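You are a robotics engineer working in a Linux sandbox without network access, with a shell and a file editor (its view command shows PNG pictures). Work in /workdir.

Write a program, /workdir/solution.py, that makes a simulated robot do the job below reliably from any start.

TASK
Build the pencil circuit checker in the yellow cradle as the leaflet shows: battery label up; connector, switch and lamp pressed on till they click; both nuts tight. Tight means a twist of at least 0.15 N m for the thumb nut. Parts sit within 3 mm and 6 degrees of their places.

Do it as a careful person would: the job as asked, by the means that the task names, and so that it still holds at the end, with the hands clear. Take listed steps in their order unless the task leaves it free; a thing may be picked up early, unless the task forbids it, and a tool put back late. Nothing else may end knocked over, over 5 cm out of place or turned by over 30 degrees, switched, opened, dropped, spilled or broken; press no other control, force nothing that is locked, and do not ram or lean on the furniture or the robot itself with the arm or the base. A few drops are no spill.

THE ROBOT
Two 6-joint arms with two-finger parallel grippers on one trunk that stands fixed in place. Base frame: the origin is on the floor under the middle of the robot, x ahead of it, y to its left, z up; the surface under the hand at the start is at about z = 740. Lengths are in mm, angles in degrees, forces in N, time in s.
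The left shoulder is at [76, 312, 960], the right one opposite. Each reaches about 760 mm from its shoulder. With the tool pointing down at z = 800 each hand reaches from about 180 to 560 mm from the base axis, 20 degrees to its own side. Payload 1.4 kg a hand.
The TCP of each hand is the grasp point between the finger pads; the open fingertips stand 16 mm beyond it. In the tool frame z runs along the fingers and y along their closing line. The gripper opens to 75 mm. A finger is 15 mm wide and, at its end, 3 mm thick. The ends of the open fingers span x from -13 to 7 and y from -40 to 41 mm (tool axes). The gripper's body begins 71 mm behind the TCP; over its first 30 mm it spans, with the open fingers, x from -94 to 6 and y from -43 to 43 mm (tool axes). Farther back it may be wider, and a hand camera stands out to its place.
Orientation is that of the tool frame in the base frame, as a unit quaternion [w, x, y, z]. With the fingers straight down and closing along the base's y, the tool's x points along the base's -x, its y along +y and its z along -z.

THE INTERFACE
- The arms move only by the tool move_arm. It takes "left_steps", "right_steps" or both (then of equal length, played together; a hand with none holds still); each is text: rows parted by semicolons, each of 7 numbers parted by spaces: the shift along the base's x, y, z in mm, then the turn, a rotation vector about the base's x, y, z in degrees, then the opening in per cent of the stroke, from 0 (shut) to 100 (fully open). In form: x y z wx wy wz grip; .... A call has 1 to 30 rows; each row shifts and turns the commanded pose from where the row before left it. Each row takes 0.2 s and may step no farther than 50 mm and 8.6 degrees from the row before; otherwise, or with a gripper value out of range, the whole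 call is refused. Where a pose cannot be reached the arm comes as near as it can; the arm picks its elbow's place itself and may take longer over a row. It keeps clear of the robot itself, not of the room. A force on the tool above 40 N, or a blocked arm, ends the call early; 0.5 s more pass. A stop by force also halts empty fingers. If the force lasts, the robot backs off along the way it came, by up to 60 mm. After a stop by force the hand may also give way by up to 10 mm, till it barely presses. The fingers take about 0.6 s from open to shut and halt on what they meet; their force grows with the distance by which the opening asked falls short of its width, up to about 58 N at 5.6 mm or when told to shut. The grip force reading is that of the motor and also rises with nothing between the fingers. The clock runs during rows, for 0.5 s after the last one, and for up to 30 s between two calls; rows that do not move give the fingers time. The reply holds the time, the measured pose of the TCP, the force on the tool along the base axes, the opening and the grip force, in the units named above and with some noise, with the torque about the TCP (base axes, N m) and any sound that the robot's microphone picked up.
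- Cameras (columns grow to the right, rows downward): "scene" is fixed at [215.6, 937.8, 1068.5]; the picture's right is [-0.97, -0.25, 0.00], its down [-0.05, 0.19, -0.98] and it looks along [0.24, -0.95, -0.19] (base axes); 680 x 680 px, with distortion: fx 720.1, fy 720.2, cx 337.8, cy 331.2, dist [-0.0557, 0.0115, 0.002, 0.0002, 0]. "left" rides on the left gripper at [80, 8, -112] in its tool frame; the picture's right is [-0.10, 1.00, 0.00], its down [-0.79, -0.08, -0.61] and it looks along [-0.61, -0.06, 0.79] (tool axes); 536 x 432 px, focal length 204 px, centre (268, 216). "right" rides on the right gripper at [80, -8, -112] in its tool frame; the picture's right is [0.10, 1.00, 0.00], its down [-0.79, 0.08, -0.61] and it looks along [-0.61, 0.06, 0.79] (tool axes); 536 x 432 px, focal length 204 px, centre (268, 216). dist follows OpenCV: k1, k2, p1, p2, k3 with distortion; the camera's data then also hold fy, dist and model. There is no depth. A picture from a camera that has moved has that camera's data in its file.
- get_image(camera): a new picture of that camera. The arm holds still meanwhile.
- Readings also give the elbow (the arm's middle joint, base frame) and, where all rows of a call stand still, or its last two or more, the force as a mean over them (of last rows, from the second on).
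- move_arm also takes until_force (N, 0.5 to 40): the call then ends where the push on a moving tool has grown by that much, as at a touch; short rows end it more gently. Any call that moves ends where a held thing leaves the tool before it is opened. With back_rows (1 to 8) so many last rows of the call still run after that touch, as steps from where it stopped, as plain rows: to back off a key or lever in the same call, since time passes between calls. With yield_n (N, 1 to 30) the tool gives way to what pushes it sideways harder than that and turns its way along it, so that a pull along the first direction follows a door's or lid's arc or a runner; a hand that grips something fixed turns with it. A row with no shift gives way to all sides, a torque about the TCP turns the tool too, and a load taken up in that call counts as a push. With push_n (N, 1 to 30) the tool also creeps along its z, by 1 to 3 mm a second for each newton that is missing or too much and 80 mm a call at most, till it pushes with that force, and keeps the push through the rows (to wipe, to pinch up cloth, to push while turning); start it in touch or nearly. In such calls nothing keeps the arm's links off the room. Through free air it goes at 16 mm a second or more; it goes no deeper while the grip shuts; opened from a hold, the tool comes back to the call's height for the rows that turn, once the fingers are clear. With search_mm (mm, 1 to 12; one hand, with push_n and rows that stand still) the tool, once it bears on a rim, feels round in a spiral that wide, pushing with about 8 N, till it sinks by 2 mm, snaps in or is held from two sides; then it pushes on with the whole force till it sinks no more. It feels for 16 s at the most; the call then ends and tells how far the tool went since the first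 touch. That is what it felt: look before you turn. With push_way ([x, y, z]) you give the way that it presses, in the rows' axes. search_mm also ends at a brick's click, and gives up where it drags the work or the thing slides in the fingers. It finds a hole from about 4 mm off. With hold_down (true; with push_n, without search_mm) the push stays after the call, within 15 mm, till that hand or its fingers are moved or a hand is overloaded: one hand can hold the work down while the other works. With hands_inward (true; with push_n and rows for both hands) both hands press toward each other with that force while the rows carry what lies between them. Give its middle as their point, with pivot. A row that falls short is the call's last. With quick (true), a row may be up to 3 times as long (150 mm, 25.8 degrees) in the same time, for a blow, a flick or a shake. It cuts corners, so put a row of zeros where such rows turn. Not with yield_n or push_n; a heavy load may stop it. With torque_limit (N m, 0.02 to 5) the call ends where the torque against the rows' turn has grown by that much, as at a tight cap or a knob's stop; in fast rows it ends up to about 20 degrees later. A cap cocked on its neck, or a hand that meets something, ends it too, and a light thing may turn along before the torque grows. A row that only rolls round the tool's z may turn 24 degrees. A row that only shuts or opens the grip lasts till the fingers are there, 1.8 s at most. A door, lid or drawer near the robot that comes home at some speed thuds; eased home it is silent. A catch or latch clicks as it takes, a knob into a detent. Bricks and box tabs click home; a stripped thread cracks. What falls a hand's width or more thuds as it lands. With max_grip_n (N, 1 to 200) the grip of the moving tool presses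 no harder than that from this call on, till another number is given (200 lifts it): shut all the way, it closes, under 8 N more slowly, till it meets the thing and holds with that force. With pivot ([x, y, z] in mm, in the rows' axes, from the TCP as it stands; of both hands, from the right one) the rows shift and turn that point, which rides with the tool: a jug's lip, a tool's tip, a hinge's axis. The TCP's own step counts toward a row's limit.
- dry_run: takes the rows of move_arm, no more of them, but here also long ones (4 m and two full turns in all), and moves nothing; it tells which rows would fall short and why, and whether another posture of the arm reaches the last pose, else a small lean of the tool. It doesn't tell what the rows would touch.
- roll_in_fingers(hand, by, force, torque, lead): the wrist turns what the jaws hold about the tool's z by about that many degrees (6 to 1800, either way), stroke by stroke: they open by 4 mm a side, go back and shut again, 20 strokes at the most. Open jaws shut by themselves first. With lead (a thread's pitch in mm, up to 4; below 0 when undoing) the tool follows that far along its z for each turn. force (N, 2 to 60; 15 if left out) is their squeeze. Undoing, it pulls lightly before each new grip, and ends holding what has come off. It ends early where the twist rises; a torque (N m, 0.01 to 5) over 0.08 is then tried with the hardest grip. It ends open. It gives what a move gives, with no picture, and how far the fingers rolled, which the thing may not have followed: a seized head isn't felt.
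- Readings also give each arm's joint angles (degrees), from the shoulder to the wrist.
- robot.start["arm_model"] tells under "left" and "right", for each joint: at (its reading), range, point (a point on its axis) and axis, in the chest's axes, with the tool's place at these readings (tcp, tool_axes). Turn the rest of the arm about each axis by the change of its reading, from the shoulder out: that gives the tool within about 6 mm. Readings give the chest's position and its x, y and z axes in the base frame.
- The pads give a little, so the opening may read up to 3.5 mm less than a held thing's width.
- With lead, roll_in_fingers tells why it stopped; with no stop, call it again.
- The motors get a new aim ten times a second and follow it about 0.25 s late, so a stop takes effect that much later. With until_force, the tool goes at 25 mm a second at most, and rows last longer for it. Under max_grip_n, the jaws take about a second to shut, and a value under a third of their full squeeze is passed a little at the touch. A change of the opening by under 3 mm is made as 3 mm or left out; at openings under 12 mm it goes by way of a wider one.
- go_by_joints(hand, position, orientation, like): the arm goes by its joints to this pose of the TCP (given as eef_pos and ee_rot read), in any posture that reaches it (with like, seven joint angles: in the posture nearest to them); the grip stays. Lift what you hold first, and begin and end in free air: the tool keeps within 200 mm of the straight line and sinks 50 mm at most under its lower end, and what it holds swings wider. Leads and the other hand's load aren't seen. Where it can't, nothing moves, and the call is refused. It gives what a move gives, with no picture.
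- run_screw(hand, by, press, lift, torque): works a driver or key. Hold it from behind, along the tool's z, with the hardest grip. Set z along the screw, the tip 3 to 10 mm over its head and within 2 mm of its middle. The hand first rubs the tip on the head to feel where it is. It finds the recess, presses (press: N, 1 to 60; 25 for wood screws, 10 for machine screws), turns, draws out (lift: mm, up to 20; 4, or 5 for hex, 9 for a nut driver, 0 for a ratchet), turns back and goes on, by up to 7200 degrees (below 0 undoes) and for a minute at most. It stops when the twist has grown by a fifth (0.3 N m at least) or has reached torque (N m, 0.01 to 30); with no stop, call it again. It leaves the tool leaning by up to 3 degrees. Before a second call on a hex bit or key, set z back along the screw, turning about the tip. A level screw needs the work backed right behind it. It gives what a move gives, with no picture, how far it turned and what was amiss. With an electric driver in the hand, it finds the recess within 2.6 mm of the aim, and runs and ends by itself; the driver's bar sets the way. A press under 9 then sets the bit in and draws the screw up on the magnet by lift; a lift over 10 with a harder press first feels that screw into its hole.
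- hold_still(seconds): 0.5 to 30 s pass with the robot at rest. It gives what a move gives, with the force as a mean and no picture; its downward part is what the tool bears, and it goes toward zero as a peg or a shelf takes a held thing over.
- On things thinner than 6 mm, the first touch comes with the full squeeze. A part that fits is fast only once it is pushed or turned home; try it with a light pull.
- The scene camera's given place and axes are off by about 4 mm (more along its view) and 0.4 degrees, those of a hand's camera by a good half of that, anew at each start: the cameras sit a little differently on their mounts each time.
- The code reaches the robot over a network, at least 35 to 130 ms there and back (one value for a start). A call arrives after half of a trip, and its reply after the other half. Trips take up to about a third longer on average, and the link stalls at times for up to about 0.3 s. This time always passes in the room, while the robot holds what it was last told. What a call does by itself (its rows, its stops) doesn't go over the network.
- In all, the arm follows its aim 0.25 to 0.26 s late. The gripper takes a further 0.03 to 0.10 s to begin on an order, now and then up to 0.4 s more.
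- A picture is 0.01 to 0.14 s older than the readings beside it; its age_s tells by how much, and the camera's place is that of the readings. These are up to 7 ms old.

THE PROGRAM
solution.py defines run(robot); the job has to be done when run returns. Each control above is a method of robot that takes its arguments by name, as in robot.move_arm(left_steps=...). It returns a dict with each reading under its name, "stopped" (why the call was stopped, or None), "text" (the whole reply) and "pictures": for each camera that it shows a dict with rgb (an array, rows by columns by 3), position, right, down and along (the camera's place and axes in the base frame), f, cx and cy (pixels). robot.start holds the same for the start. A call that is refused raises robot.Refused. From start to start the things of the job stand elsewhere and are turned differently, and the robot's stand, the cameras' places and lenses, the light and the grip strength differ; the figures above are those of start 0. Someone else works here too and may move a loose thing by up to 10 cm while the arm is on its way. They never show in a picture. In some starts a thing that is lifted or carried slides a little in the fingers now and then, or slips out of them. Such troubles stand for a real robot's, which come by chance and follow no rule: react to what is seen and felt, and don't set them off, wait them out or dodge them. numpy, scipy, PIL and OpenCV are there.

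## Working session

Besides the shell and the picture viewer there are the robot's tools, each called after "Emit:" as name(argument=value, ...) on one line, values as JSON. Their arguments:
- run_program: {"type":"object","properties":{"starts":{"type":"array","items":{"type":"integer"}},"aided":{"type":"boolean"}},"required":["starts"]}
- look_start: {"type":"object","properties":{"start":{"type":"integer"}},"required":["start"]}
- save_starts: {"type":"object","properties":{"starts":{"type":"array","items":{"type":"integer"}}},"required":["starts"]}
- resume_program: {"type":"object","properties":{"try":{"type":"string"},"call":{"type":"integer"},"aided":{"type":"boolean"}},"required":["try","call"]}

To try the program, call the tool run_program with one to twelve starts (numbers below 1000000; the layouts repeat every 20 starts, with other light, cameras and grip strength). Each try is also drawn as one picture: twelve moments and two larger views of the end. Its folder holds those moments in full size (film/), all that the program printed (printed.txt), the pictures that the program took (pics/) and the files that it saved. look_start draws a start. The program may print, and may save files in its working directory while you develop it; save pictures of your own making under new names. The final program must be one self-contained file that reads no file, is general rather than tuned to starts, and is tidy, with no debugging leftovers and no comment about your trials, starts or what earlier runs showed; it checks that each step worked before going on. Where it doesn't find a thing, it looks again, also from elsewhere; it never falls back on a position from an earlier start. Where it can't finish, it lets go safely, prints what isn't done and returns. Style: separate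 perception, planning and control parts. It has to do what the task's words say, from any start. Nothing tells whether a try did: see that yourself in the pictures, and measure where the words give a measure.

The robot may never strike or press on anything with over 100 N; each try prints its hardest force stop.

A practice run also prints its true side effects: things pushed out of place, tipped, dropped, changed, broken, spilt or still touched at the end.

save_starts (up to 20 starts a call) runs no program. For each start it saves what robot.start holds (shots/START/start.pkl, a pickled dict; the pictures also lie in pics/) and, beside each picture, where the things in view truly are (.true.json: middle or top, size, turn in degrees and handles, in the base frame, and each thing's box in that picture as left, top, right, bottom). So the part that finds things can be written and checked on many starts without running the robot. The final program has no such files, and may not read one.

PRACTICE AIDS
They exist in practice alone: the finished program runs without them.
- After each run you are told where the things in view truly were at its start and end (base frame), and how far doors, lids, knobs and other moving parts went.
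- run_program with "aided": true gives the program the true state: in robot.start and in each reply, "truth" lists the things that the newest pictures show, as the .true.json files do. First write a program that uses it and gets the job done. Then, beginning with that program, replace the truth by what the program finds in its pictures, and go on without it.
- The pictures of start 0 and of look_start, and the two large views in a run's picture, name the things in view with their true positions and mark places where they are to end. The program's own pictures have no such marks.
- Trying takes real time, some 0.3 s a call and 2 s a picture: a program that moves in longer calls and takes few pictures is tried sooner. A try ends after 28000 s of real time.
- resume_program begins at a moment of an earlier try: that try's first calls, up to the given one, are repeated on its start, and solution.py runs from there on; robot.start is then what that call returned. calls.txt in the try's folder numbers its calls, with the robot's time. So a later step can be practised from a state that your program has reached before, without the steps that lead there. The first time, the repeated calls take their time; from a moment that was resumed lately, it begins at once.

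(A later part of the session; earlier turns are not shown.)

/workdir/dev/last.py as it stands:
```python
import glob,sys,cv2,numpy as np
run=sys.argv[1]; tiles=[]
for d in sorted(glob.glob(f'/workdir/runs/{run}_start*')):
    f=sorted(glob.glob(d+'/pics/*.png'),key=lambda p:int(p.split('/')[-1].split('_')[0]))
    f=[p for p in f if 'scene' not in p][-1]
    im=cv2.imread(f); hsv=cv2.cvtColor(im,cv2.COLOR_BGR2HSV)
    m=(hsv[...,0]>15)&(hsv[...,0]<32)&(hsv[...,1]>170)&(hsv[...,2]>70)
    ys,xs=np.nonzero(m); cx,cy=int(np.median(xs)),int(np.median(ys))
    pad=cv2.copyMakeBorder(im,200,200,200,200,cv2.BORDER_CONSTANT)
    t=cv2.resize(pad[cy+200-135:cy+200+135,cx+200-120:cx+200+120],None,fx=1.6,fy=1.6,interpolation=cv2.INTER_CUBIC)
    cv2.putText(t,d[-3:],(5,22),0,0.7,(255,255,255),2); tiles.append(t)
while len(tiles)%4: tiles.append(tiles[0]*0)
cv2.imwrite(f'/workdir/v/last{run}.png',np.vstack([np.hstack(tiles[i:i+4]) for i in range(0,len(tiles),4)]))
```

Emit:
run_program(starts=[441,442,444,445,446,447,448,451,460,463,472,473])

```text
start 441: the program ran to its end; ended at 888 s after 613 calls; force stops 0; side effects: none; picture: runs/034_start441/film.png
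truly, at the start (base frame, mm): kit battery middle [474.0, 210.0, 761.0], turned -90.0 degrees; probe pencil middle [423.0, 130.0, 769.0], turned -6.0 degrees; probe pencil middle [423.0, 80.0, 769.0], turned -6.0 degrees; clamp bar middle [552.0, -90.0, 756.0], turned 104.0 degrees; clamp bar middle [506.0, 115.0, 756.0], turned -170.0 degrees; battery connector middle [375.0, 210.0, 759.0], turned -90.0 degrees; thumb nut middle [557.0, 19.0, 759.0], turned 63.0 degrees; thumb nut middle [360.0, -210.0, 759.0], turned 90.0 degrees; plug-in switch middle [526.0, -267.0, 765.0], turned 137.0 degrees; plug-in lamp middle [348.0, -358.0, 767.0], turned 167.0 degrees; checker cradle middle [404.0, -45.0, 773.0], turned -90.0 degrees; green work board middle [425.0, -45.0, 755.0], turned -90.0 degrees; grey school sock middle [312.0, 514.0, 748.0], its own corners (two of the hem, then the upper outer ends) [[347.0, 656.0, 749.0], [246.0, 520.0, 749.0], [322.0, 362.0, 750.0], [371.0, 390.0, 751.0]], the middle of its top edge [316.0, 542.0, 745.0], 100% lying open; grey school sock middle [396.0, 514.0, 748.0], its own corners (two of the hem, then the upper outer ends) [[431.0, 656.0, 749.0], [330.0, 520.0, 749.0], [406.0, 362.0, 750.0], [455.0, 390.0, 751.0]], the middle of its top edge [400.0, 542.0, 745.0], 100% lying open; sock tray middle [350.0, 513.0, 746.0], turned -90.0 degrees
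truly, at the end (base frame, mm): kit battery middle [423.0, -45.0, 766.0], turned -90.0 degrees; probe pencil middle [455.0, -22.0, 771.0], turned -177.0 degrees; probe pencil middle [455.0, -68.0, 771.0], turned -174.0 degrees; clamp bar middle [381.0, -45.0, 779.0], turned 89.0 degrees; clamp bar middle [475.0, -45.0, 779.0], turned 89.0 degrees; battery connector middle [452.0, -45.0, 766.0], turned -90.0 degrees; thumb nut middle [475.0, -46.0, 790.0], turned 36.0 degrees; thumb nut middle [381.0, -45.0, 790.0], turned 107.0 degrees; plug-in switch middle [337.0, -29.0, 772.0], turned -90.0 degrees; plug-in lamp middle [337.0, -60.0, 775.0], turned -91.0 degrees; grey school sock middle [312.0, 514.0, 748.0], its own corners (two of the hem, then the upper outer ends) [[347.0, 656.0, 749.0], [246.0, 520.0, 749.0], [322.0, 362.0, 750.0], [371.0, 390.0, 751.0]], the middle of its top edge [316.0, 542.0, 745.0], 100% lying open; sock tray middle [350.0, 513.0, 746.0], turned -90.0 degrees; grey school sock middle [396.0, 514.0, 748.0], its own corners (two of the hem, then the upper outer ends) [[431.0, 656.0, 749.0], [330.0, 520.0, 749.0], [406.0, 362.0, 750.0], [455.0, 390.0, 751.0]], the middle of its top edge [400.0, 542.0, 745.0], 100% lying open; pink wiping cloth middle [576.0, 459.0, 766.0], its own corners [[610.0, 371.0, 753.0], [599.0, 441.0, 745.0], [541.0, 581.0, 786.0], [614.0, 399.0, 777.0]], 24% lying open; washing tray middle [595.0, 513.0, 757.0], turned -90.0 degrees; checker cradle middle [403.0, -45.0, 773.0], turned -90.0 degrees
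The circuit checker is built.

start 442: the program ran to its end; ended at 1085 s after 680 calls; force stops 0; side effects: none; picture: runs/034_start442/film.png
truly, at the start (base frame, mm): kit battery middle [524.0, 260.0, 761.0], turned -90.0 degrees; probe pencil middle [473.0, 180.0, 769.0], turned -1.0 degrees; probe pencil middle [473.0, 130.0, 769.0], turned -1.0 degrees; clamp bar middle [594.0, -45.0, 756.0], turned 148.0 degrees; clamp bar middle [598.0, 38.0, 756.0], turned 51.0 degrees; battery connector middle [425.0, 260.0, 759.0], turned -90.0 degrees; thumb nut middle [330.0, -51.0, 759.0], turned 55.0 degrees; thumb nut middle [368.0, -151.0, 759.0], turned 146.0 degrees; plug-in switch middle [619.0, -216.0, 765.0], turned -12.0 degrees; plug-in lamp middle [554.0, -263.0, 767.0], turned 25.0 degrees; checker cradle middle [453.0, 5.0, 773.0], turned -90.0 degrees; green work board middle [475.0, 5.0, 755.0], turned -90.0 degrees; grey school sock middle [362.0, 564.0, 748.0], its own corners (two of the hem, then the upper outer ends) [[397.0, 705.0, 749.0], [296.0, 570.0, 749.0], [372.0, 412.0, 750.0], [421.0, 440.0, 751.0]], the middle of its top edge [367.0, 592.0, 745.0], 100% lying open; grey school sock middle [446.0, 564.0, 748.0], its own corners (two of the hem, then the upper outer ends) [[481.0, 705.0, 749.0], [380.0, 570.0, 749.0], [456.0, 412.0, 750.0], [505.0, 440.0, 751.0]], the middle of its top edge [451.0, 592.0, 745.0], 100% lying open; sock tray middle [400.0, 563.0, 746.0], turned -90.0 degrees; pink wiping cloth middle [626.0, 508.0, 766.0], its own corners [[661.0, 420.0, 753.0], [649.0, 491.0, 745.0], [591.0, 631.0, 786.0], [664.0, 449.0, 777.0]], 24% lying open
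truly, at the end (base frame, mm): kit battery middle [473.0, 4.0, 766.0], turned -91.0 degrees; probe pencil middle [505.0, -19.0, 771.0], turned 168.0 degrees; probe pencil middle [506.0, 27.0, 771.0], turned 166.0 degrees; clamp bar middle [431.0, 5.0, 779.0], turned 89.0 degrees; clamp bar middle [525.0, 4.0, 779.0], turned 89.0 degrees; battery connector middle [503.0, 4.0, 766.0], turned -91.0 degrees; thumb nut middle [525.0, 4.0, 790.0], turned 0.0 degrees; thumb nut middle [431.0, 5.0, 790.0], turned -59.0 degrees; plug-in switch middle [387.0, 21.0, 772.0], turned 89.0 degrees; plug-in lamp middle [387.0, -9.0, 775.0], turned 89.0 degrees; grey school sock middle [362.0, 564.0, 748.0], its own corners (two of the hem, then the upper outer ends) [[397.0, 705.0, 749.0], [296.0, 570.0, 749.0], [372.0, 412.0, 750.0], [421.0, 440.0, 751.0]], the middle of its top edge [367.0, 592.0, 745.0], 100% lying open; sock tray middle [400.0, 563.0, 746.0], turned -90.0 degrees; grey school sock middle [446.0, 564.0, 748.0], its own corners (two of the hem, then the upper outer ends) [[481.0, 705.0, 749.0], [380.0, 570.0, 749.0], [456.0, 412.0, 750.0], [505.0, 440.0, 751.0]], the middle of its top edge [451.0, 592.0, 745.0], 100% lying open; pink wiping cloth middle [626.0, 508.0, 766.0], its own corners [[661.0, 420.0, 753.0], [649.0, 491.0, 745.0], [591.0, 631.0, 786.0], [664.0, 449.0, 777.0]], 24% lying open
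The circuit checker is built.

start 444: the program ran to its end; ended at 1010 s after 614 calls; force stops 0; side effects: none; picture: runs/034_start444/film.png
truly, at the start (base frame, mm): kit battery middle [474.0, 160.0, 761.0], turned -90.0 degrees; probe pencil middle [423.0, 80.0, 769.0], turned 0.0 degrees; probe pencil middle [423.0, 30.0, 769.0], turned 0.0 degrees; clamp bar middle [556.0, -96.0, 756.0], turned -67.0 degrees; clamp bar middle [414.0, -227.0, 756.0], turned -68.0 degrees; battery connector middle [375.0, 160.0, 759.0], turned -90.0 degrees; thumb nut middle [360.0, -200.0, 759.0], turned 90.0 degrees; thumb nut middle [339.0, -259.0, 759.0], turned -23.0 degrees; plug-in switch middle [396.0, -395.0, 765.0], turned -13.0 degrees; plug-in lamp middle [301.0, -316.0, 767.0], turned 76.0 degrees; grey school sock middle [312.0, 464.0, 748.0], its own corners (two of the hem, then the upper outer ends) [[347.0, 605.0, 749.0], [246.0, 470.0, 749.0], [322.0, 312.0, 750.0], [371.0, 340.0, 751.0]], the middle of its top edge [317.0, 492.0, 745.0], 100% lying open; sock tray middle [350.0, 463.0, 746.0], turned -90.0 degrees; grey school sock middle [396.0, 464.0, 748.0], its own corners (two of the hem, then the upper outer ends) [[431.0, 605.0, 749.0], [330.0, 470.0, 749.0], [406.0, 312.0, 750.0], [455.0, 340.0, 751.0]], the middle of its top edge [401.0, 492.0, 745.0], 100% lying open; checker cradle middle [403.0, -95.0, 773.0], turned -90.0 degrees; green work board middle [425.0, -95.0, 755.0], turned -90.0 degrees; pink wiping cloth middle [576.0, 408.0, 766.0], its own corners [[611.0, 320.0, 753.0], [599.0, 391.0, 745.0], [541.0, 531.0, 786.0], [614.0, 349.0, 777.0]], 24% lying open
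truly, at the end (base frame, mm): kit battery middle [423.0, -95.0, 766.0], turned -91.0 degrees; probe pencil middle [455.0, -73.0, 771.0], turned 178.0 degrees; probe pencil middle [455.0, -119.0, 771.0], turned -179.0 degrees; clamp bar middle [381.0, -94.0, 779.0], turned -91.0 degrees; clamp bar middle [475.0, -96.0, 779.0], turned 89.0 degrees; battery connector middle [452.0, -96.0, 766.0], turned -91.0 degrees; thumb nut middle [381.0, -95.0, 790.0], turned -126.0 degrees; thumb nut middle [475.0, -96.0, 790.0], turned -86.0 degrees; plug-in switch middle [337.0, -80.0, 772.0], turned 89.0 degrees; plug-in lamp middle [337.0, -110.0, 774.0], turned 89.0 degrees; grey school sock middle [312.0, 464.0, 748.0], its own corners (two of the hem, then the upper outer ends) [[347.0, 605.0, 749.0], [246.0, 470.0, 749.0], [322.0, 312.0, 750.0], [371.0, 340.0, 751.0]], the middle of its top edge [317.0, 492.0, 745.0], 100% lying open; sock tray middle [350.0, 463.0, 746.0], turned -90.0 degrees; grey school sock middle [396.0, 464.0, 748.0], its own corners (two of the hem, then the upper outer ends) [[431.0, 605.0, 749.0], [330.0, 470.0, 749.0], [406.0, 312.0, 750.0], [455.0, 340.0, 751.0]], the middle of its top edge [401.0, 492.0, 745.0], 100% lying open; pink wiping cloth middle [576.0, 408.0, 766.0], its own corners [[611.0, 320.0, 753.0], [599.0, 391.0, 745.0], [541.0, 531.0, 786.0], [614.0, 349.0, 777.0]], 24% lying open; washing tray middle [595.0, 463.0, 757.0], turned -90.0 degrees; blue wiping cloth middle [595.0, 550.0, 762.0], its own corners [[639.0, 533.0, 745.0], [583.0, 459.0, 746.0], [580.0, 588.0, 775.0], [653.0, 636.0, 757.0]], 24% lying open
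The circuit checker is built.

start 445: the program ran to its end; ended at 789 s after 489 calls; force stops 0; side effects: none; picture: runs/034_start445/film.png
truly, at the start (base frame, mm): kit battery middle [424.0, 260.0, 761.0], turned -90.0 degrees; probe pencil middle [373.0, 180.0, 769.0], turned 0.0 degrees; probe pencil middle [373.0, 130.0, 769.0], turned 0.0 degrees; clamp bar middle [446.0, -95.0, 756.0], turned -102.0 degrees; clamp bar middle [451.0, 148.0, 756.0], turned 179.0 degrees; battery connector middle [325.0, 260.0, 759.0], turned -90.0 degrees; thumb nut middle [279.0, -108.0, 759.0], turned 6.0 degrees; thumb nut middle [310.0, -160.0, 759.0], turned 90.0 degrees; plug-in switch middle [288.0, -283.0, 765.0], turned -1.0 degrees; plug-in lamp middle [490.0, -293.0, 767.0], turned -32.0 degrees; checker cradle middle [353.0, 5.0, 773.0], turned -90.0 degrees; green work board middle [375.0, 5.0, 755.0], turned -90.0 degrees; circuit checker leaflet middle [681.0, -16.0, 873.0], turned -95.0 degrees; pink wiping cloth middle [526.0, 508.0, 766.0], its own corners [[561.0, 420.0, 753.0], [549.0, 491.0, 745.0], [491.0, 631.0, 786.0], [564.0, 449.0, 777.0]], 24% lying open; grey school sock middle [346.0, 564.0, 748.0], its own corners (two of the hem, then the upper outer ends) [[381.0, 705.0, 749.0], [280.0, 570.0, 749.0], [356.0, 412.0, 750.0], [405.0, 440.0, 751.0]], the middle of its top edge [351.0, 592.0, 745.0], 100% lying open; grey school sock middle [262.0, 564.0, 748.0], its own corners (two of the hem, then the upper outer ends) [[297.0, 705.0, 749.0], [196.0, 570.0, 749.0], [272.0, 412.0, 750.0], [321.0, 440.0, 751.0]], the middle of its top edge [267.0, 592.0, 745.0], 100% lying open
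truly, at the end (base frame, mm): kit battery middle [373.0, 4.0, 766.0], turned -91.0 degrees; probe pencil middle [405.0, -19.0, 771.0], turned 174.0 degrees; probe pencil middle [406.0, 28.0, 771.0], turned 175.0 degrees; clamp bar middle [331.0, 5.0, 779.0], turned -91.0 degrees; clamp bar middle [425.0, 5.0, 779.0], turned 89.0 degrees; battery connector middle [403.0, 4.0, 766.0], turned -91.0 degrees; thumb nut middle [331.0, 5.0, 790.0], turned 176.0 degrees; thumb nut middle [425.0, 4.0, 790.0], turned 50.0 degrees; plug-in switch middle [287.0, 20.0, 772.0], turned 89.0 degrees; plug-in lamp middle [287.0, -9.0, 775.0], turned -91.0 degrees; grey school sock middle [262.0, 564.0, 748.0], its own corners (two of the hem, then the upper outer ends) [[297.0, 705.0, 749.0], [196.0, 570.0, 749.0], [272.0, 412.0, 750.0], [321.0, 440.0, 751.0]], the middle of its top edge [267.0, 592.0, 745.0], 100% lying open; grey school sock middle [346.0, 564.0, 748.0], its own corners (two of the hem, then the upper outer ends) [[381.0, 705.0, 749.0], [280.0, 570.0, 749.0], [356.0, 412.0, 750.0], [405.0, 440.0, 751.0]], the middle of its top edge [351.0, 592.0, 745.0], 100% lying open; sock tray middle [300.0, 563.0, 746.0], turned -90.0 degrees; pink wiping cloth middle [526.0, 508.0, 766.0], its own corners [[561.0, 420.0, 753.0], [549.0, 491.0, 745.0], [491.0, 631.0, 786.0], [564.0, 449.0, 777.0]], 24% lying open; washing tray middle [545.0, 563.0, 757.0], turned -90.0 degrees; shirt tub middle [590.0, -605.0, 775.0], turned 0.0 degrees
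far thumb nut: the thumb nut is not where it was
The circuit checker is built.

start 446: the program ran to its end; ended at 912 s after 616 calls; force stops 0; side effects: none; picture: runs/034_start446/film.png
truly, at the start (base frame, mm): kit battery middle [474.0, 260.0, 761.0], turned -90.0 degrees; probe pencil middle [423.0, 180.0, 769.0], turned -2.0 degrees; probe pencil middle [423.0, 130.0, 769.0], turned -2.0 degrees; clamp bar middle [558.0, 45.0, 756.0], turned -77.0 degrees; clamp bar middle [514.0, -69.0, 756.0], turned -26.0 degrees; battery connector middle [375.0, 260.0, 759.0], turned -90.0 degrees; thumb nut middle [281.0, 36.0, 759.0], turned 85.0 degrees; thumb nut middle [280.0, -171.0, 759.0], turned -114.0 degrees; plug-in switch middle [454.0, -320.0, 765.0], turned 93.0 degrees; plug-in lamp middle [521.0, -244.0, 767.0], turned -42.0 degrees; checker cradle middle [403.0, 5.0, 773.0], turned -90.0 degrees; green work board middle [425.0, 5.0, 755.0], turned -90.0 degrees
truly, at the end (base frame, mm): kit battery middle [423.0, 5.0, 766.0], turned -90.0 degrees; probe pencil middle [455.0, 27.0, 771.0], turned 179.0 degrees; probe pencil middle [455.0, -19.0, 771.0], turned 179.0 degrees; clamp bar middle [381.0, 4.0, 779.0], turned -90.0 degrees; clamp bar middle [475.0, 5.0, 779.0], turned -91.0 degrees; battery connector middle [453.0, 5.0, 766.0], turned -90.0 degrees; thumb nut middle [475.0, 5.0, 790.0], turned -107.0 degrees; thumb nut middle [381.0, 5.0, 790.0], turned 168.0 degrees; plug-in switch middle [337.0, 20.0, 772.0], turned -90.0 degrees; plug-in lamp middle [337.0, -10.0, 775.0], turned 90.0 degrees; grey school sock middle [312.0, 564.0, 748.0], its own corners (two of the hem, then the upper outer ends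) [[347.0, 705.0, 749.0], [246.0, 570.0, 749.0], [322.0, 412.0, 750.0], [371.0, 440.0, 751.0]], the middle of its top edge [317.0, 592.0, 745.0], 100% lying open; sock tray middle [350.0, 563.0, 746.0], turned -90.0 degrees; grey school sock middle [396.0, 564.0, 748.0], its own corners (two of the hem, then the upper outer ends) [[431.0, 705.0, 749.0], [330.0, 570.0, 749.0], [406.0, 412.0, 750.0], [455.0, 440.0, 751.0]], the middle of its top edge [401.0, 592.0, 745.0], 100% lying open; washing tray middle [595.0, 563.0, 757.0], turned -90.0 degrees
The circuit checker is built.

start 447: the program ran to its end; ended at 1023 s after 644 calls; force stops 0; side effects: none; picture: runs/034_start447/film.png
truly, at the start (base frame, mm): kit battery middle [474.0, 210.0, 761.0], turned -90.0 degrees; probe pencil middle [423.0, 130.0, 769.0], turned -2.0 degrees; probe pencil middle [423.0, 80.0, 769.0], turned -2.0 degrees; clamp bar middle [529.0, 82.0, 756.0], turned -173.0 degrees; clamp bar middle [380.0, -163.0, 756.0], turned -48.0 degrees; battery connector middle [375.0, 210.0, 759.0], turned -90.0 degrees; thumb nut middle [555.0, -65.0, 759.0], turned 61.0 degrees; thumb nut middle [392.0, -223.0, 759.0], turned 175.0 degrees; plug-in switch middle [355.0, -322.0, 765.0], turned 156.0 degrees; plug-in lamp middle [448.0, -347.0, 767.0], turned -78.0 degrees; checker cradle middle [404.0, -45.0, 773.0], turned -90.0 degrees; grey school sock middle [312.0, 514.0, 748.0], its own corners (two of the hem, then the upper outer ends) [[347.0, 656.0, 749.0], [246.0, 520.0, 749.0], [322.0, 362.0, 750.0], [371.0, 390.0, 751.0]], the middle of its top edge [316.0, 542.0, 745.0], 100% lying open; green work board middle [425.0, -45.0, 755.0], turned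 -90.0 degrees; sock tray middle [350.0, 513.0, 746.0], turned -90.0 degrees; grey school sock middle [396.0, 514.0, 748.0], its own corners (two of the hem, then the upper outer ends) [[431.0, 656.0, 749.0], [330.0, 520.0, 749.0], [406.0, 362.0, 750.0], [455.0, 390.0, 751.0]], the middle of its top edge [400.0, 542.0, 745.0], 100% lying open; pink wiping cloth middle [576.0, 459.0, 766.0], its own corners [[610.0, 371.0, 753.0], [599.0, 441.0, 745.0], [541.0, 581.0, 786.0], [614.0, 399.0, 777.0]], 24% lying open
truly, at the end (base frame, mm): kit battery middle [423.0, -45.0, 766.0], turned -91.0 degrees; probe pencil middle [456.0, -23.0, 771.0], turned 176.0 degrees; probe pencil middle [455.0, -69.0, 771.0], turned 175.0 degrees; clamp bar middle [381.0, -45.0, 779.0], turned 89.0 degrees; clamp bar middle [475.0, -47.0, 779.0], turned -92.0 degrees; battery connector middle [452.0, -46.0, 766.0], turned -91.0 degrees; thumb nut middle [475.0, -46.0, 790.0], turned 125.0 degrees; thumb nut middle [381.0, -45.0, 790.0], turned -13.0 degrees; plug-in switch middle [337.0, -30.0, 772.0], turned -91.0 degrees; plug-in lamp middle [337.0, -59.0, 775.0], turned 89.0 degrees; grey school sock middle [312.0, 514.0, 748.0], its own corners (two of the hem, then the upper outer ends) [[347.0, 656.0, 749.0], [246.0, 520.0, 749.0], [322.0, 362.0, 750.0], [371.0, 390.0, 751.0]], the middle of its top edge [316.0, 542.0, 745.0], 100% lying open; sock tray middle [350.0, 513.0, 746.0], turned -90.0 degrees; grey school sock middle [396.0, 514.0, 748.0], its own corners (two of the hem, then the upper outer ends) [[431.0, 656.0, 749.0], [330.0, 520.0, 749.0], [406.0, 362.0, 750.0], [455.0, 390.0, 751.0]], the middle of its top edge [400.0, 542.0, 745.0], 100% lying open; pink wiping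 cloth middle [576.0, 459.0, 766.0], its own corners [[610.0, 371.0, 753.0], [599.0, 441.0, 745.0], [541.0, 581.0, 786.0], [614.0, 399.0, 777.0]], 24% lying open; washing tray middle [595.0, 513.0, 757.0], turned -90.0 degrees; blue wiping cloth middle [595.0, 600.0, 762.0], its own corners [[638.0, 583.0, 745.0], [582.0, 510.0, 746.0], [580.0, 638.0, 775.0], [653.0, 687.0, 757.0]], 24% lying open
The circuit checker is built.

start 448: the program ran to its end; ended at 885 s after 582 calls; force stops 0; side effects: none; picture: runs/034_start448/film.png
truly, at the start (base frame, mm): kit battery middle [424.0, 210.0, 761.0], turned -90.0 degrees; probe pencil middle [373.0, 130.0, 769.0], turned -1.0 degrees; probe pencil middle [373.0, 80.0, 769.0], turned -1.0 degrees; clamp bar middle [407.0, 125.0, 756.0], turned 98.0 degrees; clamp bar middle [479.0, 8.0, 756.0], turned -116.0 degrees; battery connector middle [325.0, 210.0, 759.0], turned -90.0 degrees; thumb nut middle [442.0, -158.0, 759.0], turned 114.0 degrees; thumb nut middle [267.0, -230.0, 759.0], turned 137.0 degrees; plug-in switch middle [291.0, -336.0, 765.0], turned 80.0 degrees; plug-in lamp middle [513.0, -309.0, 767.0], turned -60.0 degrees; checker cradle middle [354.0, -45.0, 773.0], turned -90.0 degrees; green work board middle [375.0, -45.0, 755.0], turned -90.0 degrees; circuit checker leaflet middle [656.0, -87.0, 873.0], turned -87.0 degrees
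truly, at the end (base frame, mm): kit battery middle [374.0, -45.0, 766.0], turned -90.0 degrees; probe pencil middle [405.0, -68.0, 771.0], turned -178.0 degrees; probe pencil middle [406.0, -22.0, 771.0], turned -178.0 degrees; clamp bar middle [426.0, -45.0, 779.0], turned 89.0 degrees; clamp bar middle [331.0, -44.0, 779.0], turned -90.0 degrees; battery connector middle [403.0, -45.0, 766.0], turned -90.0 degrees; thumb nut middle [331.0, -45.0, 790.0], turned 92.0 degrees; thumb nut middle [425.0, -45.0, 790.0], turned -114.0 degrees; plug-in switch middle [288.0, -30.0, 772.0], turned 90.0 degrees; plug-in lamp middle [287.0, -59.0, 775.0], turned 90.0 degrees; grey school sock middle [262.0, 514.0, 748.0], its own corners (two of the hem, then the upper outer ends) [[297.0, 656.0, 749.0], [196.0, 520.0, 749.0], [272.0, 362.0, 750.0], [321.0, 390.0, 751.0]], the middle of its top edge [266.0, 542.0, 745.0], 100% lying open; sock tray middle [300.0, 513.0, 746.0], turned -90.0 degrees; grey school sock middle [346.0, 514.0, 748.0], its own corners (two of the hem, then the upper outer ends) [[381.0, 656.0, 749.0], [280.0, 520.0, 749.0], [356.0, 362.0, 750.0], [405.0, 390.0, 751.0]], the middle of its top edge [350.0, 542.0, 745.0], 100% lying open; washing tray middle [545.0, 513.0, 757.0], turned -90.0 degrees; checker cradle middle [354.0, -45.0, 773.0], turned -90.0 degrees
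connector: the connector is not where it was
far thumb nut: stopped in row 8 (right hand): the held thing left the tool; the commanded pose is now the measured one
The circuit checker is built.

start 451: the program ran to its end; ended at 1174 s after 834 calls; force stops 0; side effects: none; picture: runs/034_start451/film.png
truly, at the start (base frame, mm): kit battery middle [474.0, 210.0, 761.0], turned -90.0 degrees; probe pencil middle [423.0, 130.0, 769.0], turned -5.0 degrees; probe pencil middle [423.0, 80.0, 769.0], turned -5.0 degrees; clamp bar middle [511.0, -158.0, 756.0], turned -148.0 degrees; clamp bar middle [505.0, 98.0, 756.0], turned 96.0 degrees; battery connector middle [375.0, 210.0, 759.0], turned -90.0 degrees; thumb nut middle [533.0, 17.0, 759.0], turned -127.0 degrees; thumb nut middle [317.0, -199.0, 759.0], turned -124.0 degrees; plug-in switch middle [459.0, -304.0, 765.0], turned -112.0 degrees; plug-in lamp middle [538.0, -338.0, 767.0], turned 75.0 degrees; checker cradle middle [403.0, -45.0, 773.0], turned -90.0 degrees; green work board middle [425.0, -45.0, 755.0], turned -90.0 degrees
truly, at the end (base frame, mm): kit battery middle [423.0, -45.0, 766.0], turned -90.0 degrees; probe pencil middle [455.0, -23.0, 771.0], turned -177.0 degrees; probe pencil middle [455.0, -69.0, 771.0], turned -177.0 degrees; clamp bar middle [474.0, -45.0, 779.0], turned 89.0 degrees; clamp bar middle [381.0, -46.0, 779.0], turned 89.0 degrees; battery connector middle [452.0, -45.0, 766.0], turned -90.0 degrees; thumb nut middle [381.0, -45.0, 790.0], turned -143.0 degrees; thumb nut middle [475.0, -46.0, 790.0], turned -10.0 degrees; plug-in switch middle [337.0, -30.0, 772.0], turned -90.0 degrees; plug-in lamp middle [337.0, -60.0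, 775.0], turned -90.0 degrees; sock tray middle [350.0, 513.0, 746.0], turned -90.0 degrees; grey school sock middle [396.0, 514.0, 748.0], its own corners (two of the hem, then the upper outer ends) [[431.0, 655.0, 749.0], [330.0, 520.0, 749.0], [406.0, 362.0, 750.0], [455.0, 390.0, 751.0]], the middle of its top edge [401.0, 542.0, 745.0], 100% lying open; washing tray middle [595.0, 513.0, 757.0], turned -90.0 degrees
near thumb nut: stopped in row 7 (right hand): the held thing left the tool; the commanded pose is now the measured one
far thumb nut: it keeps catching on the way down
The circuit checker is built.

start 460: the program ran to its end; ended at 1206 s after 718 calls; force stops 0; side effects: none; picture: runs/034_start460/film.png
truly, at the start (base frame, mm): kit battery middle [574.0, 310.0, 761.0], turned -90.0 degrees; probe pencil middle [523.0, 230.0, 769.0], turned 0.0 degrees; probe pencil middle [523.0, 180.0, 769.0], turned 0.0 degrees; clamp bar middle [608.0, 148.0, 756.0], turned -160.0 degrees; clamp bar middle [571.0, -27.0, 756.0], turned 120.0 degrees; battery connector middle [475.0, 310.0, 759.0], turned -90.0 degrees; thumb nut middle [379.0, -13.0, 759.0], turned -135.0 degrees; thumb nut middle [390.0, -134.0, 759.0], turned 63.0 degrees; plug-in switch middle [441.0, -254.0, 765.0], turned 122.0 degrees; plug-in lamp middle [572.0, -270.0, 767.0], turned -27.0 degrees; checker cradle middle [503.0, 55.0, 773.0], turned -90.0 degrees; green work board middle [525.0, 55.0, 755.0], turned -90.0 degrees
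truly, at the end (base frame, mm): kit battery middle [523.0, 55.0, 766.0], turned -90.0 degrees; probe pencil middle [556.0, 78.0, 771.0], turned -180.0 degrees; probe pencil middle [555.0, 32.0, 771.0], turned -180.0 degrees; clamp bar middle [481.0, 56.0, 779.0], turned 89.0 degrees; clamp bar middle [575.0, 55.0, 779.0], turned 92.0 degrees; battery connector middle [552.0, 55.0, 766.0], turned -90.0 degrees; thumb nut middle [481.0, 55.0, 790.0], turned 13.0 degrees; thumb nut middle [575.0, 55.0, 790.0], turned 170.0 degrees; plug-in switch middle [437.0, 71.0, 772.0], turned 90.0 degrees; plug-in lamp middle [437.0, 41.0, 775.0], turned 90.0 degrees; grey school sock middle [412.0, 614.0, 748.0], its own corners (two of the hem, then the upper outer ends) [[447.0, 755.0, 749.0], [346.0, 620.0, 749.0], [422.0, 462.0, 750.0], [471.0, 490.0, 751.0]], the middle of its top edge [417.0, 642.0, 745.0], 100% lying open; sock tray middle [450.0, 613.0, 746.0], turned -90.0 degrees; grey school sock middle [496.0, 614.0, 748.0], its own corners (two of the hem, then the upper outer ends) [[531.0, 755.0, 749.0], [430.0, 620.0, 749.0], [506.0, 462.0, 750.0], [555.0, 490.0, 751.0]], the middle of its top edge [501.0, 642.0, 745.0], 100% lying open
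far thumb nut: stopped in row 16 (left hand): the held thing left the tool; the commanded pose is now the measured one
The circuit checker is built.

start 463: the program ran to its end; ended at 1066 s after 679 calls; force stops 0; side effects: none; picture: runs/034_start463/film.png
truly, at the start (base frame, mm): kit battery middle [524.0, 160.0, 761.0], turned -90.0 degrees; probe pencil middle [473.0, 80.0, 769.0], turned -1.0 degrees; probe pencil middle [473.0, 30.0, 769.0], turned -1.0 degrees; clamp bar middle [523.0, -2.0, 756.0], turned -49.0 degrees; clamp bar middle [456.0, -187.0, 756.0], turned -92.0 degrees; battery connector middle [425.0, 160.0, 759.0], turned -90.0 degrees; thumb nut middle [369.0, -181.0, 759.0], turned -32.0 degrees; thumb nut middle [339.0, -275.0, 759.0], turned 166.0 degrees; plug-in switch middle [645.0, -353.0, 750.0], turned -94.0 degrees; plug-in lamp middle [479.0, -361.0, 767.0], turned 141.0 degrees; grey school sock middle [362.0, 464.0, 748.0], its own corners (two of the hem, then the upper outer ends) [[397.0, 606.0, 749.0], [296.0, 470.0, 749.0], [372.0, 312.0, 750.0], [421.0, 340.0, 751.0]], the middle of its top edge [366.0, 492.0, 745.0], 100% lying open; sock tray middle [400.0, 463.0, 746.0], turned -90.0 degrees; grey school sock middle [446.0, 464.0, 748.0], its own corners (two of the hem, then the upper outer ends) [[481.0, 606.0, 749.0], [380.0, 470.0, 749.0], [456.0, 312.0, 750.0], [505.0, 340.0, 751.0]], the middle of its top edge [450.0, 492.0, 745.0], 100% lying open; checker cradle middle [454.0, -95.0, 773.0], turned -90.0 degrees; green work board middle [475.0, -95.0, 755.0], turned -90.0 degrees; pink wiping cloth middle [626.0, 409.0, 766.0], its own corners [[660.0, 321.0, 753.0], [649.0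, 391.0, 745.0], [591.0, 531.0, 786.0], [664.0, 350.0, 777.0]], 24% lying open
truly, at the end (base frame, mm): kit battery middle [474.0, -96.0, 766.0], turned -91.0 degrees; probe pencil middle [505.0, -119.0, 771.0], turned 174.0 degrees; probe pencil middle [506.0, -73.0, 771.0], turned 176.0 degrees; clamp bar middle [432.0, -95.0, 779.0], turned -91.0 degrees; clamp bar middle [526.0, -96.0, 779.0], turned -91.0 degrees; battery connector middle [503.0, -96.0, 766.0], turned -91.0 degrees; thumb nut middle [431.0, -95.0, 790.0], turned -58.0 degrees; thumb nut middle [525.0, -96.0, 790.0], turned -53.0 degrees; plug-in switch middle [388.0, -80.0, 772.0], turned -90.0 degrees; plug-in lamp middle [387.0, -110.0, 774.0], turned -91.0 degrees; grey school sock middle [362.0, 464.0, 748.0], its own corners (two of the hem, then the upper outer ends) [[397.0, 606.0, 749.0], [296.0, 470.0, 749.0], [372.0, 312.0, 750.0], [421.0, 340.0, 751.0]], the middle of its top edge [366.0, 492.0, 745.0], 100% lying open; sock tray middle [400.0, 463.0, 746.0], turned -90.0 degrees; grey school sock middle [446.0, 464.0, 748.0], its own corners (two of the hem, then the upper outer ends) [[481.0, 606.0, 749.0], [380.0, 470.0, 749.0], [456.0, 312.0, 750.0], [505.0, 340.0, 751.0]], the middle of its top edge [450.0, 492.0, 745.0], 100% lying open; pink wiping cloth middle [626.0, 409.0, 766.0], its own corners [[660.0, 321.0, 753.0], [649.0, 391.0, 745.0], [591.0, 531.0, 786.0], [664.0, 350.0, 777.0]], 24% lying open; washing tray middle [645.0, 463.0, 757.0], turned -90.0 degrees; checker cradle middle [454.0, -95.0, 773.0], turned -90.0 degrees
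The circuit checker is built.

start 472: the program ran to its end; ended at 962 s after 596 calls; force stops 0; side effects: none; picture: runs/034_start472/film.png
truly, at the start (base frame, mm): kit battery middle [374.0, 310.0, 761.0], turned -90.0 degrees; probe pencil middle [323.0, 230.0, 769.0], turned 0.0 degrees; probe pencil middle [323.0, 180.0, 769.0], turned 0.0 degrees; clamp bar middle [371.0, 131.0, 756.0], turned 15.0 degrees; clamp bar middle [426.0, 60.0, 756.0], turned -95.0 degrees; battery connector middle [275.0, 310.0, 759.0], turned -90.0 degrees; thumb nut middle [219.0, -81.0, 759.0], turned 22.0 degrees; thumb nut middle [344.0, -106.0, 759.0], turned -15.0 degrees; plug-in switch middle [428.0, -210.0, 765.0], turned 131.0 degrees; plug-in lamp middle [471.0, -188.0, 767.0], turned -150.0 degrees; checker cradle middle [303.0, 55.0, 773.0], turned -90.0 degrees; green work board middle [325.0, 55.0, 755.0], turned -90.0 degrees; circuit checker leaflet middle [636.0, 21.0, 873.0], turned -94.0 degrees; pink wiping cloth middle [476.0, 558.0, 766.0], its own corners [[511.0, 470.0, 753.0], [499.0, 541.0, 745.0], [441.0, 681.0, 786.0], [514.0, 499.0, 777.0]], 24% lying open
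truly, at the end (base frame, mm): kit battery middle [323.0, 54.0, 766.0], turned -91.0 degrees; probe pencil middle [355.0, 77.0, 771.0], turned 177.0 degrees; probe pencil middle [354.0, 31.0, 771.0], turned 176.0 degrees; clamp bar middle [374.0, 54.0, 779.0], turned 89.0 degrees; clamp bar middle [280.0, 55.0, 779.0], turned -91.0 degrees; battery connector middle [353.0, 54.0, 766.0], turned -91.0 degrees; thumb nut middle [281.0, 55.0, 790.0], turned -68.0 degrees; thumb nut middle [375.0, 54.0, 790.0], turned -20.0 degrees; plug-in switch middle [237.0, 71.0, 772.0], turned -91.0 degrees; plug-in lamp middle [236.0, 40.0, 775.0], turned 89.0 degrees; grey school sock middle [296.0, 614.0, 748.0], its own corners (two of the hem, then the upper outer ends) [[331.0, 755.0, 749.0], [230.0, 620.0, 749.0], [306.0, 462.0, 750.0], [355.0, 490.0, 751.0]], the middle of its top edge [301.0, 642.0, 745.0], 100% lying open; grey school sock middle [212.0, 614.0, 748.0], its own corners (two of the hem, then the upper outer ends) [[247.0, 755.0, 749.0], [146.0, 620.0, 749.0], [222.0, 462.0, 750.0], [271.0, 490.0, 751.0]], the middle of its top edge [217.0, 642.0, 745.0], 100% lying open; sock tray middle [250.0, 613.0, 746.0], turned -90.0 degrees; pink wiping cloth middle [476.0, 558.0, 766.0], its own corners [[511.0, 470.0, 753.0], [499.0, 541.0, 745.0], [441.0, 681.0, 786.0], [514.0, 499.0, 777.0]], 24% lying open; shirt tub middle [540.0, -555.0, 775.0], turned 0.0 degrees; orange t-shirt middle [559.0, -541.0, 779.0], its own corners (two of the hem, then the upper outer ends) [[619.0, -517.0, 745.0], [568.0, -564.0, 745.0], [451.0, -531.0, 745.0], [534.0, -502.0, 745.0]], the middle of its top edge [543.0, -519.0, 820.0], 17% lying open
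lamp: the lamp is not where it was
lamp: the lamp lies otherwise than it seemed
lamp: the lamp is not where it was
The circuit checker is built.

start 473: the program ran to its end; ended at 824 s after 546 calls; force stops 0; side effects: none; picture: runs/034_start473/film.png
truly, at the start (base frame, mm): kit battery middle [374.0, 310.0, 761.0], turned -90.0 degrees; probe pencil middle [323.0, 230.0, 769.0], turned 0.0 degrees; probe pencil middle [323.0, 180.0, 769.0], turned 0.0 degrees; clamp bar middle [464.0, -59.0, 756.0], turned -88.0 degrees; clamp bar middle [419.0, 209.0, 756.0], turned -164.0 degrees; battery connector middle [275.0, 310.0, 759.0], turned -90.0 degrees; thumb nut middle [312.0, -74.0, 759.0], turned 168.0 degrees; thumb nut middle [221.0, -126.0, 759.0], turned -2.0 degrees; plug-in switch middle [216.0, -169.0, 765.0], turned -179.0 degrees; plug-in lamp middle [236.0, -265.0, 767.0], turned 57.0 degrees; checker cradle middle [303.0, 55.0, 773.0], turned -90.0 degrees; green work board middle [325.0, 55.0, 755.0], turned -90.0 degrees; circuit checker leaflet middle [616.0, 5.0, 873.0], turned -92.0 degrees; pink wiping cloth middle [476.0, 558.0, 766.0], its own corners [[511.0, 470.0, 753.0], [499.0, 541.0, 745.0], [441.0, 681.0, 786.0], [514.0, 499.0, 777.0]], 24% lying open; grey school sock middle [296.0, 614.0, 748.0], its own corners (two of the hem, then the upper outer ends) [[331.0, 755.0, 749.0], [230.0, 620.0, 749.0], [306.0, 462.0, 750.0], [355.0, 490.0, 751.0]], the middle of its top edge [301.0, 642.0, 745.0], 100% lying open
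truly, at the end (base frame, mm): kit battery middle [324.0, 54.0, 766.0], turned -91.0 degrees; probe pencil middle [355.0, 31.0, 771.0], turned 171.0 degrees; probe pencil middle [356.0, 77.0, 771.0], turned 172.0 degrees; clamp bar middle [281.0, 54.0, 779.0], turned -91.0 degrees; clamp bar middle [376.0, 54.0, 779.0], turned -91.0 degrees; battery connector middle [353.0, 54.0, 766.0], turned -91.0 degrees; thumb nut middle [375.0, 54.0, 790.0], turned 139.0 degrees; thumb nut middle [281.0, 55.0, 790.0], turned 67.0 degrees; plug-in switch middle [238.0, 70.0, 772.0], turned 90.0 degrees; plug-in lamp middle [237.0, 40.0, 774.0], turned 89.0 degrees; grey school sock middle [296.0, 614.0, 748.0], its own corners (two of the hem, then the upper outer ends) [[331.0, 755.0, 749.0], [230.0, 620.0, 749.0], [306.0, 462.0, 750.0], [355.0, 490.0, 751.0]], the middle of its top edge [301.0, 642.0, 745.0], 100% lying open; sock tray middle [250.0, 613.0, 746.0], turned -90.0 degrees; shirt tub middle [540.0, -555.0, 775.0], turned 0.0 degrees; orange t-shirt middle [559.0, -541.0, 779.0], its own corners (two of the hem, then the upper outer ends) [[619.0, -517.0, 745.0], [568.0, -564.0, 745.0], [451.0, -531.0, 745.0], [534.0, -502.0, 745.0]], the middle of its top edge [543.0, -519.0, 820.0], 17% lying open; checker cradle middle [304.0, 55.0, 773.0], turned -90.0 degrees; green work board middle [325.0, 55.0, 755.0], turned -90.0 degrees
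switch: left hand out of reach, approached as far as the arm can
switch: right hand out of reach, approached as far as the arm can
The circuit checker is built.
```

```bash
cd /workdir && export OMP_NUM_THREADS=1 && python3 dev/last.py 034 && cmp solution.py runs/034_start473/solution.py && cmp solution.py runs/033_start412/solution.py && echo same && grep -v "is built" runs/03[34]_start*/printed.txt | cut -c1-170; sed -n 2160,2204p solution.py
```

```text
same
runs/033_start423/printed.txt:battery: stopped in row 9 (left hand): the held thing left the tool; the commanded pose is now the measured one
runs/033_start423/printed.txt:connector: the connector is not where it was
runs/033_start429/printed.txt:right pencil: stopped in row 12 (left hand): the held thing left the tool; the commanded pose is now the measured one
runs/033_start429/printed.txt:left pencil: stopped in row 8 (left hand): the held thing left the tool; the commanded pose is now the measured one
runs/033_start430/printed.txt:connector: the connector is not where it was
runs/033_start430/printed.txt:switch: left hand out of reach, approached as far as the arm can
runs/034_start445/printed.txt:far thumb nut: the thumb nut is not where it was
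runs/034_start448/printed.txt:connector: the connector is not where it was
runs/034_start448/printed.txt:far thumb nut: stopped in row 8 (right hand): the held thing left the tool; the commanded pose is now the measured one
runs/034_start451/printed.txt:near thumb nut: stopped in row 7 (right hand): the held thing left the tool; the commanded pose is now the measured one
runs/034_start451/printed.txt:far thumb nut: it keeps catching on the way down
runs/034_start460/printed.txt:far thumb nut: stopped in row 16 (left hand): the held thing left the tool; the commanded pose is now the measured one
runs/034_start472/printed.txt:lamp: the lamp is not where it was
runs/034_start472/printed.txt:lamp: the lamp lies otherwise than it seemed
runs/034_start472/printed.txt:lamp: the lamp is not where it was
runs/034_start473/printed.txt:switch: left hand out of reach, approached as far as the arm can
runs/034_start473/printed.txt:switch: right hand out of reach, approached as far as the arm can
            raise Trouble("the fingers miss it")
        return hand.move(*path, turn=25.5, quick=True, touching=True, torque_limit=0.1)

    @staticmethod
    def wrench(hand, path):
        """Turns a nut bit by bit in a hard grip, and tells whether it got tight."""
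        hand.send([STILL] * 2, 0, touching=True, max_grip_n=FULL_GRIP)
        twists = [0.0, 0.0]
        for tool in path:
            hand.move(tool, touching=True)
            twists.append(hand.torque[2])
            if np.mean(twists[-3:]) > TIGHT:
                return True
        return False

    def tighten(self, nut, goal):
        """Screws a nut down its stud, stroke by stroke, till it is tight."""
        nut.frame = pose((*goal[:2, 3], nut.place[2]))
        strokes = self.planner.strokes(nut)
        if not strokes:
            raise Trouble("no hand can turn it")
        hand, grip, sweep = strokes
        pace = min(24.0, 3.5 / max(norm(grip[:2, 2]), 0.01))
        angles = np.linspace(0, sweep, int(sweep / pace) + 2)

        def at(angle, lead=THREAD_PITCH):
            return raised(pose(nut.place, (0, 0, -angle)), -lead * angle / 360) @ grip

        hand.travel(raised(at(0), 18), NUT_OPENING)
        hand.look()
        hand.move(at(0))
        home = False
        for _ in range(int(3600 / sweep)):
            self.straddle(hand, nut, grip)
            if home and self.wrench(hand, map(at, np.arange(3, min(sweep, 75), 3))):
                hand.release(NUT_OPENING)
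                hand.move(raised(hand.tool, 25))
                return
            home = not home and self.spin(hand, map(at, angles[1:])) and nut.place[2] < goal[2, 3] + 2.5
            reached = np.argmin([norm(rot_vector(inv(at(angle)) @ hand.tool)) for angle in angles])
            nut.frame = raised(nut.frame, -THREAD_PITCH * angles[reached] / 360)
            hand.release(NUT_OPENING)
            hand.move(*(at(angle, 0) for angle in angles[reached::-1]), turn=25.5, quick=True, heed=0.5)
        raise Trouble("it does not get tight")
```

View /workdir/v/last034.png

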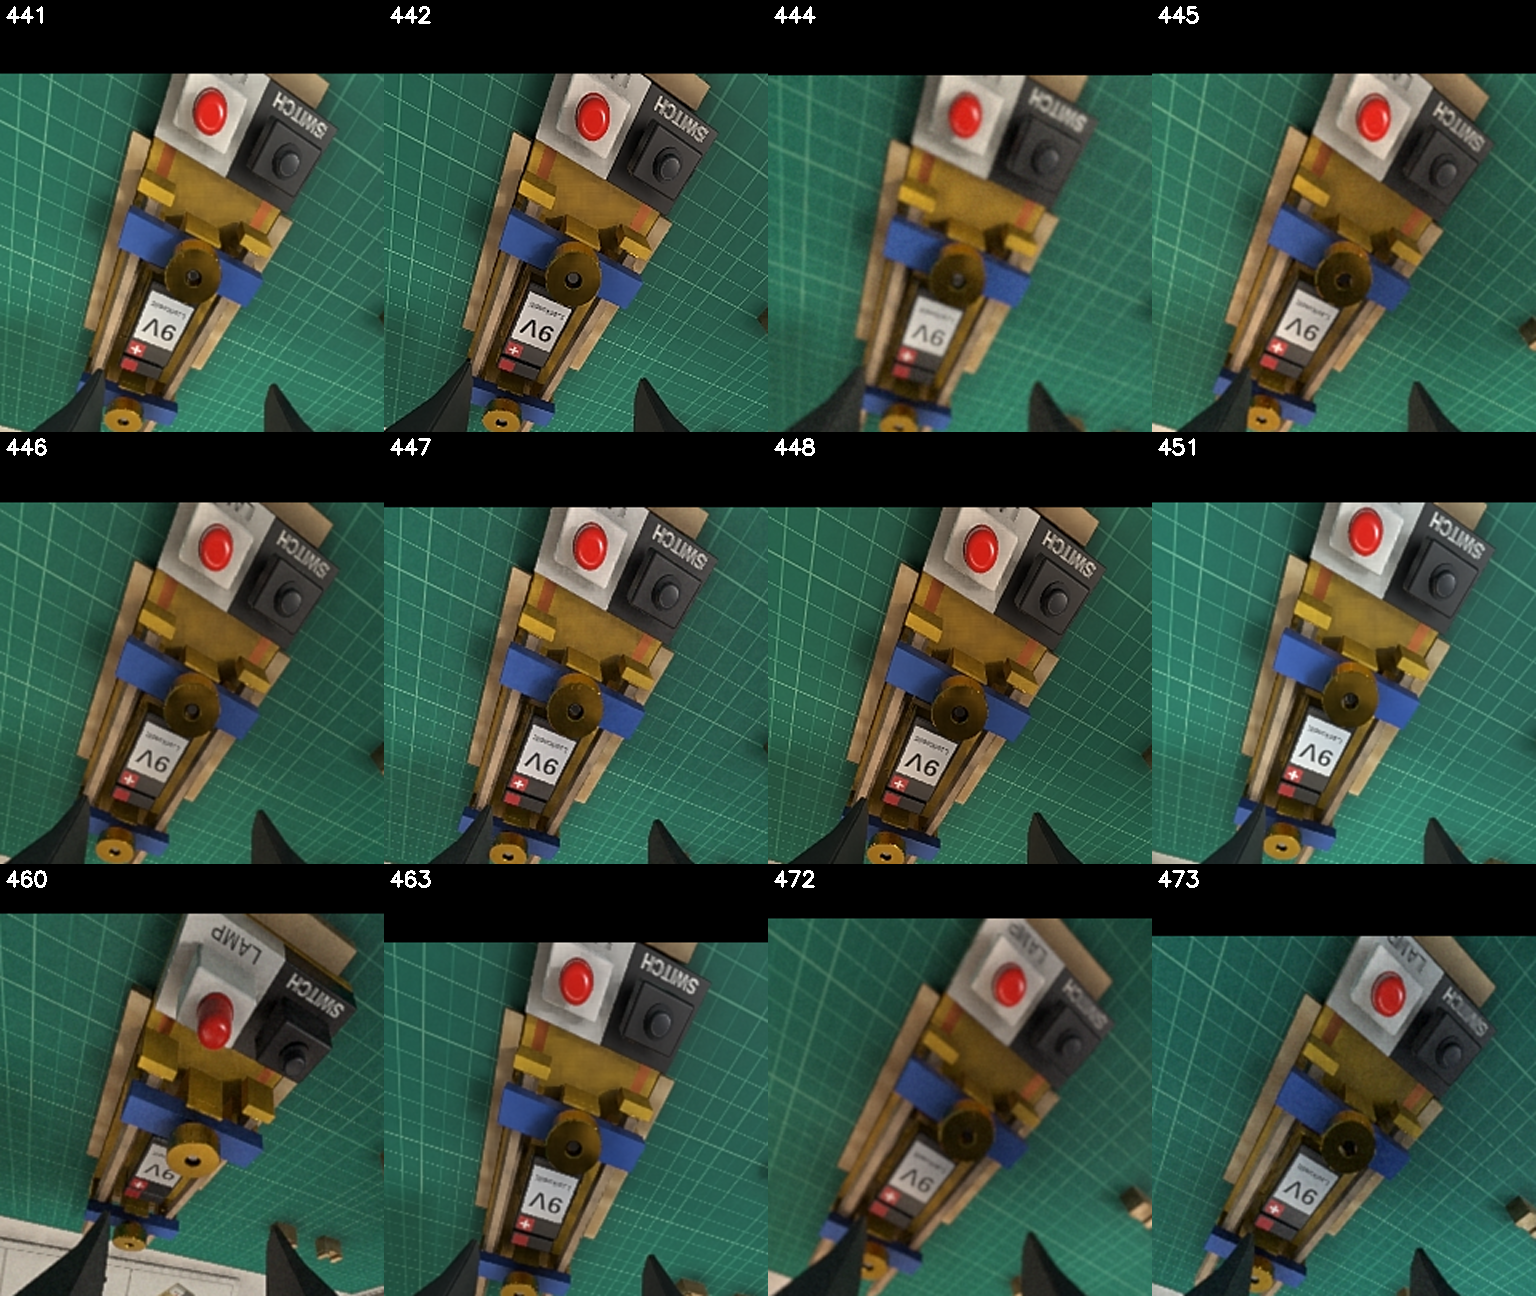

